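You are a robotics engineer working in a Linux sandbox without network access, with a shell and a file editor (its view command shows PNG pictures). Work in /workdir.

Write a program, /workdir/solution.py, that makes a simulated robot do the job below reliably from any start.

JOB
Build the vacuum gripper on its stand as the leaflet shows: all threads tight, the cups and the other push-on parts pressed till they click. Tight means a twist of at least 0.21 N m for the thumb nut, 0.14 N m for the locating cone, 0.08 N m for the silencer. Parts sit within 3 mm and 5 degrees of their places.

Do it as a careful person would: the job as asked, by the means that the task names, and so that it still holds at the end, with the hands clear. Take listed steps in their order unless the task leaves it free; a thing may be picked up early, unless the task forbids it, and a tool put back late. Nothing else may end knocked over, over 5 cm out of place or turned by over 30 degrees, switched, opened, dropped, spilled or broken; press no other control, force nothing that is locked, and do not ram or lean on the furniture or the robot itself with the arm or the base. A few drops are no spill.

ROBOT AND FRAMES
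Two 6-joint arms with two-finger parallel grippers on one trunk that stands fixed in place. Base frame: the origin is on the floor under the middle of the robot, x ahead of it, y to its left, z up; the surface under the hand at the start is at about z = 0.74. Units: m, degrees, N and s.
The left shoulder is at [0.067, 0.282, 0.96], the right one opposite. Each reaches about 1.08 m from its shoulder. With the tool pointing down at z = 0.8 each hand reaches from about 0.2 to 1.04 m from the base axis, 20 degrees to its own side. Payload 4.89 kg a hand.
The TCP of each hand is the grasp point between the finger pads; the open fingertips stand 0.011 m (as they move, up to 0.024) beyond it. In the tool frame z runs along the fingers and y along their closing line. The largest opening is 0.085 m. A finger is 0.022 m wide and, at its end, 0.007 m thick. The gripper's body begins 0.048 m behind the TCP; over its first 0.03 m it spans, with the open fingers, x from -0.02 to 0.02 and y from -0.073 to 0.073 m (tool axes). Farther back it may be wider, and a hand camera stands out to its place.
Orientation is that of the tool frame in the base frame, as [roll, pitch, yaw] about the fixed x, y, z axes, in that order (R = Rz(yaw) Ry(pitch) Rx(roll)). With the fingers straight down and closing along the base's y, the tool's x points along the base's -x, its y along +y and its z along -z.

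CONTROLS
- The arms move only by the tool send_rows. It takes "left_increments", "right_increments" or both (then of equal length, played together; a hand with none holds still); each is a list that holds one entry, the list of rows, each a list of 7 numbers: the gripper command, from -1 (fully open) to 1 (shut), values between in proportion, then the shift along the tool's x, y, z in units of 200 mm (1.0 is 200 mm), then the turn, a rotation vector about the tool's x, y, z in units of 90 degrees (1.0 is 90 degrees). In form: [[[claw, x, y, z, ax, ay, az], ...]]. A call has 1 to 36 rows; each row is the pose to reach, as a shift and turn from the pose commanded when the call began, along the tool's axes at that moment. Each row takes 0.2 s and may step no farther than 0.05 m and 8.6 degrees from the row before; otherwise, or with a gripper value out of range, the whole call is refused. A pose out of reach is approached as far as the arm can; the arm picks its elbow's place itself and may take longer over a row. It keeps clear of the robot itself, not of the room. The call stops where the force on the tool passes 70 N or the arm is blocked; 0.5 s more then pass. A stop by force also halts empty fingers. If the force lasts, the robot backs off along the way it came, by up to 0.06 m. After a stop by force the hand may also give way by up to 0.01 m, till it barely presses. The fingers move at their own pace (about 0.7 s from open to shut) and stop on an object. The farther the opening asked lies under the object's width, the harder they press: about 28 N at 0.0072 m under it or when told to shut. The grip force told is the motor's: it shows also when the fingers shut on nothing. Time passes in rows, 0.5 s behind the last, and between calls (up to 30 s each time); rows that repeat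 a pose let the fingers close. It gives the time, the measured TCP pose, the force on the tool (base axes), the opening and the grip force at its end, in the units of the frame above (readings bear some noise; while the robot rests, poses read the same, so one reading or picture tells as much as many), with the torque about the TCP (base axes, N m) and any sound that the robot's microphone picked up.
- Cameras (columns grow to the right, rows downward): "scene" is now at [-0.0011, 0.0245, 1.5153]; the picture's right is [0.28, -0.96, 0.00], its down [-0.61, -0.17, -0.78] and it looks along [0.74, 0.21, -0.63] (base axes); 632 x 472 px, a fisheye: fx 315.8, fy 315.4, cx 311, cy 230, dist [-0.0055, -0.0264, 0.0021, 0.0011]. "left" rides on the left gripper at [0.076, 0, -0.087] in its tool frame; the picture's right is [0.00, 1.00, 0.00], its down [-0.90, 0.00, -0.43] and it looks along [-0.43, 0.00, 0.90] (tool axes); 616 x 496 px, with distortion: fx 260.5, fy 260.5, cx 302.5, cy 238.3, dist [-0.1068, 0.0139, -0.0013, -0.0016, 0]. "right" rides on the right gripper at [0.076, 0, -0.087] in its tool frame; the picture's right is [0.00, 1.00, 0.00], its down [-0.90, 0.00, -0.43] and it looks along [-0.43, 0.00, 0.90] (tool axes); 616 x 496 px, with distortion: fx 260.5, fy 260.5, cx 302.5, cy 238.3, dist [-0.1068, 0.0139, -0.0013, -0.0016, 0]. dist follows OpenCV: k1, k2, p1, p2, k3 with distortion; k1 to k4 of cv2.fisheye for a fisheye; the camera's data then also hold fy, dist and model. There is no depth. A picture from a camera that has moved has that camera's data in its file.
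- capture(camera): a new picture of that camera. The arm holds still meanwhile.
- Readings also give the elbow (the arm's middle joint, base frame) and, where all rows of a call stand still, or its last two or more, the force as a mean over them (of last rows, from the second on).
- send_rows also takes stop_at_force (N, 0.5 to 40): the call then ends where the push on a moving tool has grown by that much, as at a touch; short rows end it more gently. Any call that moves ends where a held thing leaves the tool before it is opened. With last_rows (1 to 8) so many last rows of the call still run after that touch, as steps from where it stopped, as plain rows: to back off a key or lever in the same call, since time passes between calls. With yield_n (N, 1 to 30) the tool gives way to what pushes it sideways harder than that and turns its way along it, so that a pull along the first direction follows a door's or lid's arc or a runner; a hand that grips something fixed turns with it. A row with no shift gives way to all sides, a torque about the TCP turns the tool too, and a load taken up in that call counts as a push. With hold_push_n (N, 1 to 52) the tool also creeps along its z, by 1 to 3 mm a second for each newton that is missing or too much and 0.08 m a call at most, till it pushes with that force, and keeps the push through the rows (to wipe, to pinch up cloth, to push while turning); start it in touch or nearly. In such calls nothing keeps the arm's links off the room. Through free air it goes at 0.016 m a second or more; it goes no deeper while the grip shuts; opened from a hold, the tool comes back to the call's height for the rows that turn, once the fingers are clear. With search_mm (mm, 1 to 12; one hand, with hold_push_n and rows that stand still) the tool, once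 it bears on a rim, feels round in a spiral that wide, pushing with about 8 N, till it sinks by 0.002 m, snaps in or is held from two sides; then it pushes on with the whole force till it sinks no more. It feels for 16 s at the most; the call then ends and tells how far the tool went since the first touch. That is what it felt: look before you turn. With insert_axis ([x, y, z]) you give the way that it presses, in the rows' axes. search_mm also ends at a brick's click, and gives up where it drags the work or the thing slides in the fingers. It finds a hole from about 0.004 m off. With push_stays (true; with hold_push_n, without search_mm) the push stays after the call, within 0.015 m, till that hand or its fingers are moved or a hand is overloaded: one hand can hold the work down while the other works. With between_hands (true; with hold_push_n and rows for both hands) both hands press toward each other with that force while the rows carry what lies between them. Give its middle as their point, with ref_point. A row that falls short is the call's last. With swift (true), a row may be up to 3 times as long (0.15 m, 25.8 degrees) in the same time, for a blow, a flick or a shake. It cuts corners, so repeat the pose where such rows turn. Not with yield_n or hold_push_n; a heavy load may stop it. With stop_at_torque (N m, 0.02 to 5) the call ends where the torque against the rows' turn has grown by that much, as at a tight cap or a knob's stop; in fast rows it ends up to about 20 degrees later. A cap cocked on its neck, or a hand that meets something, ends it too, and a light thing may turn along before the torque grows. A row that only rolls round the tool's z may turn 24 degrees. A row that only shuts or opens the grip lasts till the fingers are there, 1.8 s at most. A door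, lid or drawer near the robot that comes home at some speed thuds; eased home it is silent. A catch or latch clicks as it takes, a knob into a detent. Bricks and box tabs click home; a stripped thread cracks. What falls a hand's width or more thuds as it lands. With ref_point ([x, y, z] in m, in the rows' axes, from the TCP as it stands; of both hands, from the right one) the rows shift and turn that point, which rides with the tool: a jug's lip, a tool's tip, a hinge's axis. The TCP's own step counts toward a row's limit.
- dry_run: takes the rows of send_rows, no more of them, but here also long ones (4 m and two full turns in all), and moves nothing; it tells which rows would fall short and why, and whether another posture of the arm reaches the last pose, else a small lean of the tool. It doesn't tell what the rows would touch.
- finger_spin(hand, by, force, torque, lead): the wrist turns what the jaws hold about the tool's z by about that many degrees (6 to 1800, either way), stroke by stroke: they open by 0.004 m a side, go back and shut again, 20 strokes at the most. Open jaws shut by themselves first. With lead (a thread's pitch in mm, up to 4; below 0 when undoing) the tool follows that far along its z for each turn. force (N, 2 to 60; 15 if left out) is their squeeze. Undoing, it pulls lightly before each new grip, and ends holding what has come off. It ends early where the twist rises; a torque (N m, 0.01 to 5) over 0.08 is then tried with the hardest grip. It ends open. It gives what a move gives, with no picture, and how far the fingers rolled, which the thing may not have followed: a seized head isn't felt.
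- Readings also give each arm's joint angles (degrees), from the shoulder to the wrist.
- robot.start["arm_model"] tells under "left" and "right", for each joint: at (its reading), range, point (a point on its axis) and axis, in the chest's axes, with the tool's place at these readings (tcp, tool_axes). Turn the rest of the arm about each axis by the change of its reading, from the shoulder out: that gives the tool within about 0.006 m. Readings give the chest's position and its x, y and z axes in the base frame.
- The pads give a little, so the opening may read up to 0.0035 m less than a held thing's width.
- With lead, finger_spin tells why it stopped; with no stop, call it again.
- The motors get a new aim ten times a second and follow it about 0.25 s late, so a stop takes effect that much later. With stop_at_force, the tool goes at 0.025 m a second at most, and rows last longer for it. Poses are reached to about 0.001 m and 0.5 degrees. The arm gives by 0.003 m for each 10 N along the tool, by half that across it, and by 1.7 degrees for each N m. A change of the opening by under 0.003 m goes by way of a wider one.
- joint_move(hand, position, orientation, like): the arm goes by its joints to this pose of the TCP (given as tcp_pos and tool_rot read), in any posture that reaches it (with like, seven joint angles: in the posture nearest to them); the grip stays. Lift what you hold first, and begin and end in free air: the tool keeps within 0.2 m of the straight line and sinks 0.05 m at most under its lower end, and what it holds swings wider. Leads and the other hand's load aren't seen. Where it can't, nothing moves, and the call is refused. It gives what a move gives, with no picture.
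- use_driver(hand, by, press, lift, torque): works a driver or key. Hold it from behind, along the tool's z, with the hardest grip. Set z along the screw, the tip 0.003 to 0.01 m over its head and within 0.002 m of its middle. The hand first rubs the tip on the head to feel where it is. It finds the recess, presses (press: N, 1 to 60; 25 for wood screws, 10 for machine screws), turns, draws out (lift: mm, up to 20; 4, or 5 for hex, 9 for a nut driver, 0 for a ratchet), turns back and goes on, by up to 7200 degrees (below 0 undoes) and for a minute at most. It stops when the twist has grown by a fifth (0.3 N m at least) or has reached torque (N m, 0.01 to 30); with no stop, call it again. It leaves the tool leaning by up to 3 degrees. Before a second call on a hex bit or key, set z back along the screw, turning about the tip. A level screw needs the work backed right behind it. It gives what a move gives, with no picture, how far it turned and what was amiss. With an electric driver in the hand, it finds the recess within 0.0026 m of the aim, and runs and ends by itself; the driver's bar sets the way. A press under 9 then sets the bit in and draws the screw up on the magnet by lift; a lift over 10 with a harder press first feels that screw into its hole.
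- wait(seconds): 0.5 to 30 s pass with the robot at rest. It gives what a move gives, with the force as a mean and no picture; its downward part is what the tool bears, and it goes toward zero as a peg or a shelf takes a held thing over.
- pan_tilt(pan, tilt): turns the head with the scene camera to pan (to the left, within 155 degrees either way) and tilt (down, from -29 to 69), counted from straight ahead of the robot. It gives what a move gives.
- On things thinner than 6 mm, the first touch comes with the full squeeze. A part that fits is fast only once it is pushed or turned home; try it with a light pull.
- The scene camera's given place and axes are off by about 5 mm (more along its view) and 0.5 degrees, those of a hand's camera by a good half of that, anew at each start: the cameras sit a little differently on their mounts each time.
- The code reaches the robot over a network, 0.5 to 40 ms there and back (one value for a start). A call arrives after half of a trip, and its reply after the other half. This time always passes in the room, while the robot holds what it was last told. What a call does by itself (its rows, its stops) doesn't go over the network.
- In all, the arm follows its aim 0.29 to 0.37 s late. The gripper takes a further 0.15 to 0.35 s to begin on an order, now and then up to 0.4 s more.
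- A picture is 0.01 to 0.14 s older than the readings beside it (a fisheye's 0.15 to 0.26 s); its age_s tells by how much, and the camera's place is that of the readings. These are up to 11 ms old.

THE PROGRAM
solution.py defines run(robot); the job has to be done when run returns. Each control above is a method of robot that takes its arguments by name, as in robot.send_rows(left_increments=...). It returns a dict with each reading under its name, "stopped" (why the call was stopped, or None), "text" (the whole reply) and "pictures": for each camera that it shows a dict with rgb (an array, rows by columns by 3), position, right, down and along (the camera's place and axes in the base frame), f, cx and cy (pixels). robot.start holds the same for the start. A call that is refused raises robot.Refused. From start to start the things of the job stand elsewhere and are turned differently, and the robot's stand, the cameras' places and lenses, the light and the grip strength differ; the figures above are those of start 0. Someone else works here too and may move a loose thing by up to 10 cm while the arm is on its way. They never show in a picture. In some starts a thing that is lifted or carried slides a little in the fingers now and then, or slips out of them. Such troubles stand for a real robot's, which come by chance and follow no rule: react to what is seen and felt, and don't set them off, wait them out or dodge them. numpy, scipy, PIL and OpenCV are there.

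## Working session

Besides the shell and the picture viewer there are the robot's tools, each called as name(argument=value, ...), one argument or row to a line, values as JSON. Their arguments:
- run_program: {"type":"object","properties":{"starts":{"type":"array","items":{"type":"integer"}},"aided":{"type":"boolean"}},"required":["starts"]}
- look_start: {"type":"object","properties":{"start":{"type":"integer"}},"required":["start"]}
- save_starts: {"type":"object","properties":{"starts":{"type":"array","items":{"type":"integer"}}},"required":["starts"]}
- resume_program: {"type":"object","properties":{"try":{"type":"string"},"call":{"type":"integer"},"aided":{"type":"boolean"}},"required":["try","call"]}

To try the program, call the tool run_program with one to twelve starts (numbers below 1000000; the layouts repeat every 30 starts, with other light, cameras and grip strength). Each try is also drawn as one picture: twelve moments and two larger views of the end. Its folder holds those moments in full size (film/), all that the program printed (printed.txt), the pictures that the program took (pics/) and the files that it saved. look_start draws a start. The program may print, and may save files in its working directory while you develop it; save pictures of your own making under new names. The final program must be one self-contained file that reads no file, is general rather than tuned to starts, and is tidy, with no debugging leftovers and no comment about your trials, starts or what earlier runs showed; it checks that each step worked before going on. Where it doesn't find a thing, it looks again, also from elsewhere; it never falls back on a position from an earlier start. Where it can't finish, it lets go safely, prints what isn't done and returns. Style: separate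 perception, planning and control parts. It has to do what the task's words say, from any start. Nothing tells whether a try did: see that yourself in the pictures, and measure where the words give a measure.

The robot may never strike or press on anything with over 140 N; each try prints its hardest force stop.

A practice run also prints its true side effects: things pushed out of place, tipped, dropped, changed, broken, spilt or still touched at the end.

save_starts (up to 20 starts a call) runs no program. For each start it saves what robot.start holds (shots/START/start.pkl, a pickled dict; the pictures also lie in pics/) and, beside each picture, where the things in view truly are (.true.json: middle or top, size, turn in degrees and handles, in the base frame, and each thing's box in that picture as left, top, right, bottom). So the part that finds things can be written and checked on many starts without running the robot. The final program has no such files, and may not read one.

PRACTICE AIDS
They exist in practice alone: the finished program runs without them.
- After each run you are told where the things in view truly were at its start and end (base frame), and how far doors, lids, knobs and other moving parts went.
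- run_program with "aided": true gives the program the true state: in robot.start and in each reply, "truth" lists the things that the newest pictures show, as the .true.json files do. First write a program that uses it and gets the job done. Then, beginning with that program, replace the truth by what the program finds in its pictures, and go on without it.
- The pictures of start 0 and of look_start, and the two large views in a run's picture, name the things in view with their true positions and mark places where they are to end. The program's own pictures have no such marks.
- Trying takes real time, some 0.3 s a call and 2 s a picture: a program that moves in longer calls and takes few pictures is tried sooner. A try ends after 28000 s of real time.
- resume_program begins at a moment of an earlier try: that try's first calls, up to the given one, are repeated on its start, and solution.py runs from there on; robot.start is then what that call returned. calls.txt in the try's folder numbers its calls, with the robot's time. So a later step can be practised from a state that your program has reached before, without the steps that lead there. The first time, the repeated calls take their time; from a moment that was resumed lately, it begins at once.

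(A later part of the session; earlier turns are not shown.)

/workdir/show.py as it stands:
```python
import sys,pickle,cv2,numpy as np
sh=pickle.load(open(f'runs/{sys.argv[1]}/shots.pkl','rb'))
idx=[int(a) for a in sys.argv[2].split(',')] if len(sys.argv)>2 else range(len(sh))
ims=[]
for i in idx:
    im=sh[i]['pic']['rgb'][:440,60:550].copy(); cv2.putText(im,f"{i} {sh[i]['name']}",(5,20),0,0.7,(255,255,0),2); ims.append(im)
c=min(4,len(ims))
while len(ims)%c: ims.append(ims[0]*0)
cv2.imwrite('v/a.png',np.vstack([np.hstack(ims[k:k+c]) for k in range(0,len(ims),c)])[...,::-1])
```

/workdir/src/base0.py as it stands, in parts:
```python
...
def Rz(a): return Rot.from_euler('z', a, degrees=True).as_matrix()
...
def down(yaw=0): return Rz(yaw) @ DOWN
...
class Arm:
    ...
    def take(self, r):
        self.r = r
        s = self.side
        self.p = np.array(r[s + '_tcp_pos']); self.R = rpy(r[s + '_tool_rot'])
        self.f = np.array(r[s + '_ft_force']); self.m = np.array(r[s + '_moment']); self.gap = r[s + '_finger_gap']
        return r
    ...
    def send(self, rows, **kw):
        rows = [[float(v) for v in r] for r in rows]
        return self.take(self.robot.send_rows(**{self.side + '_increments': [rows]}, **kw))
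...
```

resume_program(
  try="007_start0",
  call=52,
)

```text
start 0: the program ran to its end; ended at 177 s after 114 calls; force stops 0; side effects: none; picture: runs/008_start0/film.png
truly, at the start (base frame, m): gripper beam middle [0.886, 0.223, 0.766], turned 28.0 degrees; cross arm middle [0.819, 0.397, 0.766], turned -89.0 degrees; coil spring middle [0.754, -0.093, 0.752], turned -35.0 degrees; coil spring middle [0.746, 0.023, 0.752], turned 106.0 degrees; cross arm middle [0.88, 0.476, 0.766], turned 101.0 degrees; coil spring middle [0.753, -0.054, 0.752], turned -11.0 degrees; coil spring middle [0.809, -0.096, 0.752], turned 6.0 degrees; thumb nut middle [0.764, -0.37, 0.75], turned -78.0 degrees; locating cone middle [0.825, -0.391, 0.775], turned 2.0 degrees; bellows cup middle [1.022, -0.104, 0.755], turned 116.0 degrees; bellows cup middle [1.003, -0.225, 0.755], turned -47.0 degrees; thumb nut middle [0.966, -0.047, 0.75], turned -74.0 degrees; locating cone middle [0.908, -0.133, 0.775], turned 163.0 degrees; bellows cup middle [0.645, -0.359, 0.755], turned -123.0 degrees; bellows cup middle [0.704, -0.094, 0.755], turned 91.0 degrees; vacuum ejector middle [0.696, -0.247, 0.759], turned 118.0 degrees
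truly, at the end (base frame, m): gripper beam middle [0.855, 0.05, 0.812], turned -90.0 degrees; coil spring middle [0.754, -0.093, 0.752], turned -35.0 degrees; coil spring middle [0.746, 0.023, 0.752], turned 106.0 degrees; coil spring middle [0.753, -0.054, 0.752], turned -11.0 degrees; coil spring middle [0.809, -0.096, 0.752], turned 6.0 degrees; thumb nut middle [0.764, -0.37, 0.75], turned -78.0 degrees; locating cone middle [0.825, -0.391, 0.775], turned 2.0 degrees; bellows cup middle [1.022, -0.104, 0.755], turned 116.0 degrees; bellows cup middle [1.003, -0.225, 0.755], turned -47.0 degrees; thumb nut middle [0.966, -0.047, 0.75], turned -74.0 degrees; locating cone middle [0.908, -0.133, 0.775], turned 163.0 degrees; bellows cup middle [0.645, -0.359, 0.755], turned -123.0 degrees; bellows cup middle [0.704, -0.094, 0.755], turned 91.0 degrees; vacuum ejector middle [0.696, -0.247, 0.759], turned 118.0 degrees; silencer middle [0.768, -0.416, 0.76], turned -175.0 degrees; vacuum filter middle [0.973, -0.398, 0.757], turned 157.0 degrees
.3, -0.3]
   [-0.0, -0.0, -0.0, -0.0, -0.0, -0.0, -0.0, -0.0]
   [0.1, 0.1, 0.1, 0.1, 0.1, 0.1, 0.1, 0.1]
x+
   [0.0, 0.0, 0.0, 0.0, 0.0, 0.2, 0.2, 0.8, 0.6, 0.6, 1.3, 1.3, 2.1, 2.0]
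   [0.0, 0.0, 0.0, 1.6, 1.6, 1.5, 1.5, 0.7, 0.9, 1.0, -0.0, 0.2, 1.0, 0.7]
   [0.0, 0.0, 0.0, -0.1, 0.0, -0.9, -0.9, 0.0, -1.0, -1.1, -0.3, -0.2, -0.1, 0.0]
   [0.0, 0.0, 0.0, 0.0, 0.0, 0.0, 0.0, 0.0, 0.0, 0.0, 0.0, 0.0, 0.0, 0.0]
x-
   [-0.1, -0.1, -0.1, -0.1, -1.7, -1.6, -1.6, -1.6, -1.6, -1.6, -1.6, -2.7, -2.6, -3.1]
   [0.1, 0.1, 0.1, 0.1, 0.1, 0.1, 0.1, 0.1, 0.1, 0.1, 0.1, 0.1, 0.3, -0.4]
   [0.0, 0.0, 0.0, 0.0, 0.0, 0.1, 0.0, 0.1, 0.1, 0.0, 0.1, -0.2, -0.3, -0.5]
   [0.0, 0.0, 0.0, 0.0, 0.0, 0.0, 0.0, 0.0, 0.0, 0.0, 0.0, 0.0, 0.0, 0.0]
y+
   [0.0, 0.6, 0.6, 0.6, 0.6, -0.0, -0.0, -0.0, -0.1, -0.0, 0.7, 0.5, 0.5, -0.1]
   [0.0, 0.7, 0.6, 0.6, 0.6, 1.5, 1.5, 1.5, 2.7, 2.6, 3.0, 2.8, 2.8, 3.5]
   [0.0, 0.1, 0.1, 0.1, 0.1, 0.1, 0.1, 0.1, 0.1, -0.2, 0.9, 0.7, 0.8, 0.7]
   [0.0, 0.0, 0.0, 0.0, 0.0, 0.0, 0.0, 0.0, 0.0, 0.0, 0.0, 0.0, 0.0, 0.0]
y-
   [-0.0, -0.0, -0.0, -0.0, -0.0, -0.0, -0.0, -0.0, 0.1, 0.2, 0.2, 0.2, 0.2, 0.2]
   [-0.2, -0.2, -0.2, -1.2, -1.5, -1.5, -1.5, -1.5, -2.8, -2.5, -2.5, -2.5, -2.5, -2.5]
   [-0.2, -0.2, -0.2, -1.0, -0.7, -0.7, -0.7, -0.7, -0.5, -0.4, -0.4, -0.4, -0.4, -0.4]
   [0.0, 0.0, 0.0, 0.0, 0.0, 0.0, 0.0, 0.0, 0.0, 0.0, 0.0, 0.0, 0.0, 0.0]
z+
   [0.2, -0.1, 0.0, 0.5, 0.7, 0.7, 0.8, 0.7, 0.9, 0.7, 0.7, 0.7]
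   [0.3, 0.2, 0.2, -0.4, -0.5, -0.6, -0.3, -0.5, -0.5, -0.7, -0.5, -0.7]
   [1.4, 3.7, 5.6, 7.7, 9.7, 11.9, 13.8, 15.7, 17.5, 19.6, 21.6, 23.6]
   [0.0, 0.0, 0.0, 0.0, 0.0, 0.0, 0.0, 0.0, 0.0, 0.0, 0.0, 0.0]
z-
   [-0.9, -0.7, -0.8, -0.8, -0.8, -0.6, 0.1, -0.7, -0.5, 0.1, 0.4, -0.3]
   [-0.6, -0.7, -0.4, -0.6, -0.4, -0.4, 0.1, 0.1, -0.2, 0.7, 0.7, -0.2]
   [-1.7, -3.7, -5.8, -8.6, -9.6, -11.7, -13.7, -15.6, -17.6, -19.6, -21.6, -23.8]
   [0.0, 0.0, 0.0, 0.0, 0.0, 0.0, 0.0, 0.0, 0.0, 0.0, 0.0, 0.0]
z+ long
   [-0.2, -0.1, 0.5, 0.2, 0.3, 1.2, 0.4, 0.5, 0.4, -0.2, -1.0, 0.4]
   [0.2, 0.0, -0.4, -0.3, -0.3, 0.4, -0.4, -0.5, -0.2, 0.5, -0.2, -0.2]
   [2.0, 3.8, 6.1, 8.0, 10.0, 12.1, 14.9, 16.9, 19.1, 19.7, 21.9, 23.8]
   [0.0, 0.0, 0.0, 0.0, 0.0, 0.0, 0.0, 0.0, 0.0, 0.0, 0.0, 0.0]
roll
   [0.0, 0.0, -1.3, -0.8, -0.9, -0.9, -1.0, -0.9, -0.9, -1.0, -1.0, -1.0]
   [0.0, 0.0, -0.1, 0.7, 0.4, 0.5, 0.6, 0.5, 0.4, 0.6, 0.6, 0.6]
   [0.0, 0.0, -0.1, 0.1, 0.2, 0.2, 0.2, 0.2, 0.2, 0.1, 0.2, 0.2]
   [0.0, 0.0, 0.0, 0.5, 0.5, 0.5, 0.5, 0.5, 0.9, 1.0, 1.0, 1.0]
```

```bash
cd /workdir; cat runs/008*/printed.txt | cut -c1-400 | tail -70
```

```text
dict_keys(['stopped', 'text', 'time_s', 'left_tcp_pos', 'left_tool_rot', 'left_ft_force', 'left_moment', 'left_finger_gap', 'left_gripper_force', 'left_joint angles', 'left_elbow', 'right_tcp_pos', 'right_tool_rot', 'right_ft_force', 'right_moment', 'right_finger_gap', 'right_gripper_force', 'right_joint angles', 'right_elbow', 'chest position', 'chest axes', 'head pan, tilt', 'taken', 'pictures',
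taken
zero
   [-0.1, -0.1, -0.1, -0.1, -0.1, -0.1, -0.1, -0.1]
   [-0.3, -0.3, -0.3, -0.3, -0.3, -0.3, -0.3, -0.3]
   [-0.0, -0.0, -0.0, -0.0, -0.0, -0.0, -0.0, -0.0]
   [0.1, 0.1, 0.1, 0.1, 0.1, 0.1, 0.1, 0.1]
x+
   [0.0, 0.0, 0.0, 0.0, 0.0, 0.2, 0.2, 0.8, 0.6, 0.6, 1.3, 1.3, 2.1, 2.0]
   [0.0, 0.0, 0.0, 1.6, 1.6, 1.5, 1.5, 0.7, 0.9, 1.0, -0.0, 0.2, 1.0, 0.7]
   [0.0, 0.0, 0.0, -0.1, 0.0, -0.9, -0.9, 0.0, -1.0, -1.1, -0.3, -0.2, -0.1, 0.0]
   [0.0, 0.0, 0.0, 0.0, 0.0, 0.0, 0.0, 0.0, 0.0, 0.0, 0.0, 0.0, 0.0, 0.0]
x-
   [-0.1, -0.1, -0.1, -0.1, -1.7, -1.6, -1.6, -1.6, -1.6, -1.6, -1.6, -2.7, -2.6, -3.1]
   [0.1, 0.1, 0.1, 0.1, 0.1, 0.1, 0.1, 0.1, 0.1, 0.1, 0.1, 0.1, 0.3, -0.4]
   [0.0, 0.0, 0.0, 0.0, 0.0, 0.1, 0.0, 0.1, 0.1, 0.0, 0.1, -0.2, -0.3, -0.5]
   [0.0, 0.0, 0.0, 0.0, 0.0, 0.0, 0.0, 0.0, 0.0, 0.0, 0.0, 0.0, 0.0, 0.0]
y+
   [0.0, 0.6, 0.6, 0.6, 0.6, -0.0, -0.0, -0.0, -0.1, -0.0, 0.7, 0.5, 0.5, -0.1]
   [0.0, 0.7, 0.6, 0.6, 0.6, 1.5, 1.5, 1.5, 2.7, 2.6, 3.0, 2.8, 2.8, 3.5]
   [0.0, 0.1, 0.1, 0.1, 0.1, 0.1, 0.1, 0.1, 0.1, -0.2, 0.9, 0.7, 0.8, 0.7]
   [0.0, 0.0, 0.0, 0.0, 0.0, 0.0, 0.0, 0.0, 0.0, 0.0, 0.0, 0.0, 0.0, 0.0]
y-
   [-0.0, -0.0, -0.0, -0.0, -0.0, -0.0, -0.0, -0.0, 0.1, 0.2, 0.2, 0.2, 0.2, 0.2]
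   [-0.2, -0.2, -0.2, -1.2, -1.5, -1.5, -1.5, -1.5, -2.8, -2.5, -2.5, -2.5, -2.5, -2.5]
   [-0.2, -0.2, -0.2, -1.0, -0.7, -0.7, -0.7, -0.7, -0.5, -0.4, -0.4, -0.4, -0.4, -0.4]
   [0.0, 0.0, 0.0, 0.0, 0.0, 0.0, 0.0, 0.0, 0.0, 0.0, 0.0, 0.0, 0.0, 0.0]
z+
   [0.2, -0.1, 0.0, 0.5, 0.7, 0.7, 0.8, 0.7, 0.9, 0.7, 0.7, 0.7]
   [0.3, 0.2, 0.2, -0.4, -0.5, -0.6, -0.3, -0.5, -0.5, -0.7, -0.5, -0.7]
   [1.4, 3.7, 5.6, 7.7, 9.7, 11.9, 13.8, 15.7, 17.5, 19.6, 21.6, 23.6]
   [0.0, 0.0, 0.0, 0.0, 0.0, 0.0, 0.0, 0.0, 0.0, 0.0, 0.0, 0.0]
z-
   [-0.9, -0.7, -0.8, -0.8, -0.8, -0.6, 0.1, -0.7, -0.5, 0.1, 0.4, -0.3]
   [-0.6, -0.7, -0.4, -0.6, -0.4, -0.4, 0.1, 0.1, -0.2, 0.7, 0.7, -0.2]
   [-1.7, -3.7, -5.8, -8.6, -9.6, -11.7, -13.7, -15.6, -17.6, -19.6, -21.6, -23.8]
   [0.0, 0.0, 0.0, 0.0, 0.0, 0.0, 0.0, 0.0, 0.0, 0.0, 0.0, 0.0]
z+ long
   [-0.2, -0.1, 0.5, 0.2, 0.3, 1.2, 0.4, 0.5, 0.4, -0.2, -1.0, 0.4]
   [0.2, 0.0, -0.4, -0.3, -0.3, 0.4, -0.4, -0.5, -0.2, 0.5, -0.2, -0.2]
   [2.0, 3.8, 6.1, 8.0, 10.0, 12.1, 14.9, 16.9, 19.1, 19.7, 21.9, 23.8]
   [0.0, 0.0, 0.0, 0.0, 0.0, 0.0, 0.0, 0.0, 0.0, 0.0, 0.0, 0.0]
roll
   [0.0, 0.0, -1.3, -0.8, -0.9, -0.9, -1.0, -0.9, -0.9, -1.0, -1.0, -1.0]
   [0.0, 0.0, -0.1, 0.7, 0.4, 0.5, 0.6, 0.5, 0.4, 0.6, 0.6, 0.6]
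   [0.0, 0.0, -0.1, 0.1, 0.2, 0.2, 0.2, 0.2, 0.2, 0.1, 0.2, 0.2]
   [0.0, 0.0, 0.0, 0.5, 0.5, 0.5, 0.5, 0.5, 0.9, 1.0, 1.0, 1.0]
```

```bash
cd /workdir
cat > src/exp2.py <<'EOF'

def tip(gap): return 0.011 - 0.0434 + math.sqrt(0.0571**2 - (gap / 2 - 0.0054)**2)
def ori(yaw, lean=(0, 0)):
    return Rot.from_rotvec([lean[1], -lean[0], 0], degrees=True).as_matrix() @ down(yaw)
class H(Arm):
    def __init__(self, robot, side):
        super().__init__(robot, side); self.reset(); self.claw = 1 - 2 * min(self.gap, .085) / .085 if robot.start[side + '_gripper_force'] < 5 else 1
    def reset(self): self.cp, self.cR, self.var = self.p.copy(), self.R.copy(), 1.0
    def yawlean(self):
        R = self.cR
        z = R[:, 2]; a = np.cross([0, 0, -1], z); s = np.linalg.norm(a)
        rv = a / max(s, 1e-9) * math.atan2(s, -z[2])
        Q = Rot.from_rotvec(rv).as_matrix().T @ R
        yaw = math.degrees(math.atan2(-Q[1, 0], -Q[0, 0]))
        q = self.r[self.side + '_joint angles']
        g = q[6] - q[0] if self.side == 'left' else q[0] - q[6]
        return g + (yaw - g + 180) % 360 - 180, np.degrees([-rv[1], rv[0]])
    def move(self, p, yaw=None, lean=None, step=0.045, **kw):
        y0, l0 = self.yawlean()
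        yaw = y0 if yaw is None else yaw; lean = l0 if lean is None else np.array(lean, float)
        p = np.array(p, float); p0 = self.cp
        n = max(1, math.ceil(max(np.linalg.norm(p - p0) / step, math.hypot(yaw - y0, np.linalg.norm(lean - l0)) / 8)))
        ps = [(p0 + (p - p0) * t, ori(y0 + (yaw - y0) * t, l0 + (lean - l0) * t)) for t in (np.arange(n) + 1) / n]
        m = 21 if abs(yaw - y0) > 160 else 36
        for k in range(0, n, m):
            rows = [[self.claw, *(self.cR.T @ (a - self.cp) / .2), *(Rot.from_matrix(self.cR.T @ b).as_rotvec(degrees=True) / 90)] for a, b in ps[k:k + m]]
            r = self.send(rows, **kw); a, b = ps[k:k + m][-1]
            if r['stopped'] or np.linalg.norm(a - self.p) > .004: self.reset(); break
            self.var += (np.linalg.norm(a - self.cp) / .2)**2 + .05; g = self.var / (self.var + 1); self.var *= 1 - g
            self.cp = a + g * (self.p - a); self.cR = Rot.from_rotvec(g * Rot.from_matrix(self.R @ b.T).as_rotvec()).as_matrix() @ b
        return r
    def grip(self, gap):
        self.claw = float(np.clip(1 - 2 * gap / 0.085, -1, 1))
        return self.send([[self.claw, 0, 0, 0, 0, 0, 0]])
    def push(self, n, rows=8, **kw):
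        self.send([[self.claw, 0, 0, 0, 0, 0, 0]] * rows, hold_push_n=n, **kw); self.reset()
    def say(self, tag, z=None):
        r = self.r
        skip = ('left_', 'right_', 'chest', 'head', 'time_s', 'left joints allow', 'right joints allow')
        extra = [l.replace("the commanded pose now lies on the row's line, as far along as the tool got", '').replace('the force on the tool changed by as much as was asked', 'F') for l in r['text'].split('\n') if not l.startswith(skip)]
        print(tag, 't', r['time_s'], 'p', np.round(self.p * 1000, 1), '' if z is None else 'd %s' % np.round((self.p - z) * 1000, 1), 'yaw %.1f' % r[self.side + '_tool_rot'][2], 'f', self.f, 'm', self.m, 'gap', self.gap, r[self.side + '_gripper_force'], extra or '')
    def pick(self, at, width, h, yaw, lean=(0, 0), extra=0.02):
        z = ori(yaw, lean)[:, 2]
        p = np.array(at) + [0, 0, h] - z * tip(width)
        self.move([*self.cp[:2], max(self.cp[2], .93)])
        self.move([*p[:2], .9], yaw, lean); self.grip(width + extra)
        self.move(p + [0, 0, .03], yaw, lean); self.move(p, yaw, lean, step=.01); self.say('at', p)
        self.grip(0); self.say('grip', p)
        self.off = p - at
        self.move([*p[:2], .92]); self.say('lift')
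SHOTS = []
def shot(robot, h, tag):
    d = robot.capture(camera=h.side)['pictures'][h.side]
    SHOTS.append(dict(name=tag, side=h.side, pic=d, p=h.p, R=h.R, gap=h.gap))
    pickle.dump(SHOTS, open('shots.pkl', 'wb'))
ST = np.array([.855, .0499, .786])
def seat(x, y, z): return ST + np.array([y, -x, z]) / 1000
EOF
cat > src/exp1.py <<'EOF'

def run(robot):
    L, R = H(robot, 'left'), H(robot, 'right')
    for (x, y, w), sx in (((.8188, .3966, .65), 88), ((.8801, .4753, 10.65), -88)):
        c = np.array([x, y, .74]) - Rz(w)[:, 0] * .032
        L.pick(c, .026, .0015, w)
        shot(robot, L, 'held')
        g = seat(sx, -32, 26) + L.off
        L.move(g + [0, 0, .06], 0, (0, 0)); L.move(g + [0, 0, .031], 0, (0, 0)); L.say('hover', g)
        shot(robot, L, 'hover')
        L.move(g - [0, 0, .004], 0, (0, 0), step=.002, stop_at_force=4); L.say('insert', g)
        L.grip(.04); L.say('open', g)
        L.move(L.cp + [0, 0, .09]); shot(robot, L, 'after')
    L.move([.5, .55, 1.05])
    R.pick([.7637, -.3703, .74], .026, .004, 0)
    shot(robot, R, 'nut')
    g = seat(88, 0, 40) + R.off
    R.move(g + [0, 0, .08], 0, (0, 0)); R.move(g + [0, 0, .017], 0, (0, 0)); R.say('hover', g)
    shot(robot, R, 'hover')
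    R.move(g - [0, 0, .004], 0, (0, 0), step=.002, stop_at_force=4); R.say('insert', g)
    R.push(6); R.say('push', g)
    for i in range(3):
        R.take(robot.finger_spin(hand='right', by=720, lead=1.25, torque=0.3)); R.reset(); R.say('spin', g)
        shot(robot, R, 'spin')
EOF
cat src/base0.py src/exp2.py src/exp1.py > solution.py
```

```text
(no output)
```

resume_program(
  try="007_start0",
  call=52,
)

```text
start 0: the program ran to its end; ended at 293 s after 50 calls; force stops 0; side effects: none; picture: runs/009_start0/film.png
truly, at the start (base frame, m): gripper beam middle [0.886, 0.223, 0.766], turned 28.0 degrees; cross arm middle [0.819, 0.397, 0.766], turned -89.0 degrees; coil spring middle [0.754, -0.093, 0.752], turned -35.0 degrees; coil spring middle [0.746, 0.023, 0.752], turned 106.0 degrees; cross arm middle [0.88, 0.476, 0.766], turned 101.0 degrees; coil spring middle [0.753, -0.054, 0.752], turned -11.0 degrees; coil spring middle [0.809, -0.096, 0.752], turned 6.0 degrees; thumb nut middle [0.764, -0.37, 0.75], turned -78.0 degrees; locating cone middle [0.825, -0.391, 0.775], turned 2.0 degrees; bellows cup middle [1.022, -0.104, 0.755], turned 116.0 degrees; bellows cup middle [1.003, -0.225, 0.755], turned -47.0 degrees; thumb nut middle [0.966, -0.047, 0.75], turned -74.0 degrees; locating cone middle [0.908, -0.133, 0.775], turned 163.0 degrees; bellows cup middle [0.645, -0.359, 0.755], turned -123.0 degrees; bellows cup middle [0.704, -0.094, 0.755], turned 91.0 degrees; vacuum ejector middle [0.696, -0.247, 0.759], turned 118.0 degrees
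truly, at the end (base frame, m): gripper beam middle [0.855, 0.051, 0.812], turned -90.0 degrees; cross arm middle [0.855, -0.036, 0.841], turned -90.0 degrees; coil spring middle [0.754, -0.093, 0.752], turned -35.0 degrees; coil spring middle [0.746, 0.023, 0.752], turned 106.0 degrees; cross arm middle [0.854, 0.139, 0.836], turned 90.0 degrees; coil spring middle [0.753, -0.054, 0.752], turned -11.0 degrees; coil spring middle [0.809, -0.096, 0.752], turned 6.0 degrees; thumb nut middle [0.855, -0.036, 0.839], turned -77.0 degrees; bellows cup middle [1.022, -0.104, 0.755], turned 116.0 degrees; bellows cup middle [1.003, -0.225, 0.755], turned -47.0 degrees; thumb nut middle [0.966, -0.047, 0.75], turned -74.0 degrees; locating cone middle [0.908, -0.133, 0.775], turned 163.0 degrees; bellows cup middle [0.704, -0.094, 0.755], turned 91.0 degrees; vacuum ejector middle [0.696, -0.247, 0.759], turned 118.0 degrees; vacuum filter middle [0.973, -0.398, 0.757], turned 157.0 degrees; part sensor middle [0.85, -0.092, 0.768], turned -102.0 degrees
 -0.03] gap 0.026 28.0 
lift t 74.1 p [786.5 394.9 919.1]  yaw -179.1 f [-1.  -0.4 -3.5] m [ 0.03  0.08 -0.01] gap 0.026 27.4 
hover t 77.7 p [822.5 -38.7 868.1] d [-0.5 -0.6 30.4] yaw 179.9 f [-0.2  0.3 -2.8] m [ 0.    0.1  -0.04] gap 0.026 27.9 
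insert t 81.5 p [823.6 -37.5 841.3] d [0.6 0.6 3.6] yaw -180.0 f [ 0.  -0.2 -2.7] m [ 0.03  0.09 -0.03] gap 0.026 27.6 ['stopped in row 16 (left hand): F; ']
open t 82.8 p [823.6 -37.5 841.3] d [0.6 0.6 3.6] yaw -180.0 f [ 0.4  0.3 -0.5] m [ 0.   -0.01 -0.02] gap 0.0404 0.0 
at t 91.8 p [848.1 469.  766. ] d [-0.6 -0.4  0.3] yaw -169.1 f [1.  0.7 0. ] m [-0.01  0.   -0.01] gap 0.0465 0.0 
grip t 93.9 p [848.1 469.  766. ] d [-0.6 -0.4  0.3] yaw -169.1 f [ 0.2 -0.7  0.4] m [ 0.    0.01 -0.02] gap 0.026 27.8 
lift t 95.4 p [848.2 467.2 919.8]  yaw -169.1 f [ 0.1  1.1 -2.9] m [-0.03  0.09  0.03] gap 0.026 27.4 
hover t 100.5 p [824.2 137.3 867.4] d [ 1.2 -0.6 29.7] yaw 179.9 f [ 0.  -0.5 -3.3] m [ 0.05  0.06 -0.01] gap 0.026 27.8 
insert t 104.8 p [821.3 138.2 836.3] d [-1.7  0.3 -1.4] yaw 179.9 f [ 0.  -0.5 -1.6] m [ 0.    0.11 -0.02] gap 0.026 27.6 ['stopped in row 18 (left hand): F; ']
open t 106.1 p [821.3 138.2 836.3] d [-1.7  0.3 -1.4] yaw 179.9 f [ 0.4 -0.7  0.9] m [-0.01  0.04 -0.03] gap 0.0405 0.0 
at t 117.7 p [ 763.4 -369.7  769.5] d [-0.3  0.6  1.3] yaw 180.0 f [-0.4  0.3  0.4] m [ 0.01  0.01 -0.01] gap 0.0457 0.0 
grip t 119.9 p [ 763.7 -369.6  769.4] d [0.  0.7 1.2] yaw 180.0 f [ 0.1  0.8 -0.2] m [ 0.03 -0.03 -0.03] gap 0.0277 27.7 
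lift t 121.4 p [ 765.  -370.2  920.9]  yaw 180.0 f [ 0.6 -0.4 -1.1] m [0.03 0.04 0.02] gap 0.0277 28.2 
hover t 124.8 p [854.3 -38.7 871.4] d [-0.7 -0.6 17.2] yaw 180.0 f [ 0.1 -0.3 -0.7] m [0.01 0.   0.  ] gap 0.0277 27.9 
insert t 126.4 p [855.2 -37.1 866.1] d [ 0.2  1.  11.9] yaw 180.0 f [-0.8  2.5 -1.6] m [ 0.06  0.   -0.03] gap 0.0277 28.4 ['stopped in row 5 (right hand): F; ']
push t 128.7 p [855.2 -37.4 865.5] d [ 0.2  0.7 11.3] yaw 180.0 f [-0.3  3.3  5.7] m [ 0.   -0.03  0.04] gap 0.0277 28.0 
spin t 183.1 p [854.9 -36.6 863.1] d [-0.1  1.5  8.9] yaw -179.7 f [ 0.9 -0.6  0.9] m [-0.01  0.    0.04] gap 0.0418 0.1 ['fingers rolled: 720.0', 'strokes: 6']
spin t 238.2 p [855.2 -36.3 860.3] d [0.2 1.8 6.1] yaw -179.4 f [ 0.4 -0.3  0.8] m [-0.02  0.02 -0.01] gap 0.0418 0.1 ['fingers rolled: 720.0', 'strokes: 6']
spin t 292.8 p [854.9 -36.4 858.8] d [-0.1  1.7  4.6] yaw -178.9 f [-0.3  0.1 -0.7] m [-0.01 -0.02  0.03] gap 0.0421 0.1 ['fingers rolled: 720.0', 'strokes: 6']
```

```bash
cd /workdir; head -14 runs/009*/printed.txt | cut -c1-400; python3 show.py 009_start0 1,2,5,6,7,8,9,10
```

```text
at t 70.6 p [786.7 397.5 766.5] d [-0.1  1.3  0.8] yaw -179.1 f [0.  0.9 0.1] m [-0.01 -0.04  0.  ] gap 0.0463 0.2 
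grip t 72.6 p [786.6 397.5 766.5] d [-0.2  1.3  0.8] yaw -179.1 f [ 0.9 -0.1  0.2] m [ 0.03 -0.06 -0.03] gap 0.026 28.0 
lift t 74.1 p [786.5 394.9 919.1]  yaw -179.1 f [-1.  -0.4 -3.5] m [ 0.03  0.08 -0.01] gap 0.026 27.4 
hover t 77.7 p [822.5 -38.7 868.1] d [-0.5 -0.6 30.4] yaw 179.9 f [-0.2  0.3 -2.8] m [ 0.    0.1  -0.04] gap 0.026 27.9 
insert t 81.5 p [823.6 -37.5 841.3] d [0.6 0.6 3.6] yaw -180.0 f [ 0.  -0.2 -2.7] m [ 0.03  0.09 -0.03] gap 0.026 27.6 ['stopped in row 16 (left hand): F; ']
open t 82.8 p [823.6 -37.5 841.3] d [0.6 0.6 3.6] yaw -180.0 f [ 0.4  0.3 -0.5] m [ 0.   -0.01 -0.02] gap 0.0404 0.0 
at t 91.8 p [848.1 469.  766. ] d [-0.6 -0.4  0.3] yaw -169.1 f [1.  0.7 0. ] m [-0.01  0.   -0.01] gap 0.0465 0.0 
grip t 93.9 p [848.1 469.  766. ] d [-0.6 -0.4  0.3] yaw -169.1 f [ 0.2 -0.7  0.4] m [ 0.    0.01 -0.02] gap 0.026 27.8 
lift t 95.4 p [848.2 467.2 919.8]  yaw -169.1 f [ 0.1  1.1 -2.9] m [-0.03  0.09  0.03] gap 0.026 27.4 
hover t 100.5 p [824.2 137.3 867.4] d [ 1.2 -0.6 29.7] yaw 179.9 f [ 0.  -0.5 -3.3] m [ 0.05  0.06 -0.01] gap 0.026 27.8 
insert t 104.8 p [821.3 138.2 836.3] d [-1.7  0.3 -1.4] yaw 179.9 f [ 0.  -0.5 -1.6] m [ 0.    0.11 -0.02] gap 0.026 27.6 ['stopped in row 18 (left hand): F; ']
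open t 106.1 p [821.3 138.2 836.3] d [-1.7  0.3 -1.4] yaw 179.9 f [ 0.4 -0.7  0.9] m [-0.01  0.04 -0.03] gap 0.0405 0.0 
at t 117.7 p [ 763.4 -369.7  769.5] d [-0.3  0.6  1.3] yaw 180.0 f [-0.4  0.3  0.4] m [ 0.01  0.01 -0.01] gap 0.0457 0.0 
grip t 119.9 p [ 763.7 -369.6  769.4] d [0.  0.7 1.2] yaw 180.0 f [ 0.1  0.8 -0.2] m [ 0.03 -0.03 -0.03] gap 0.0277 27.7 
```

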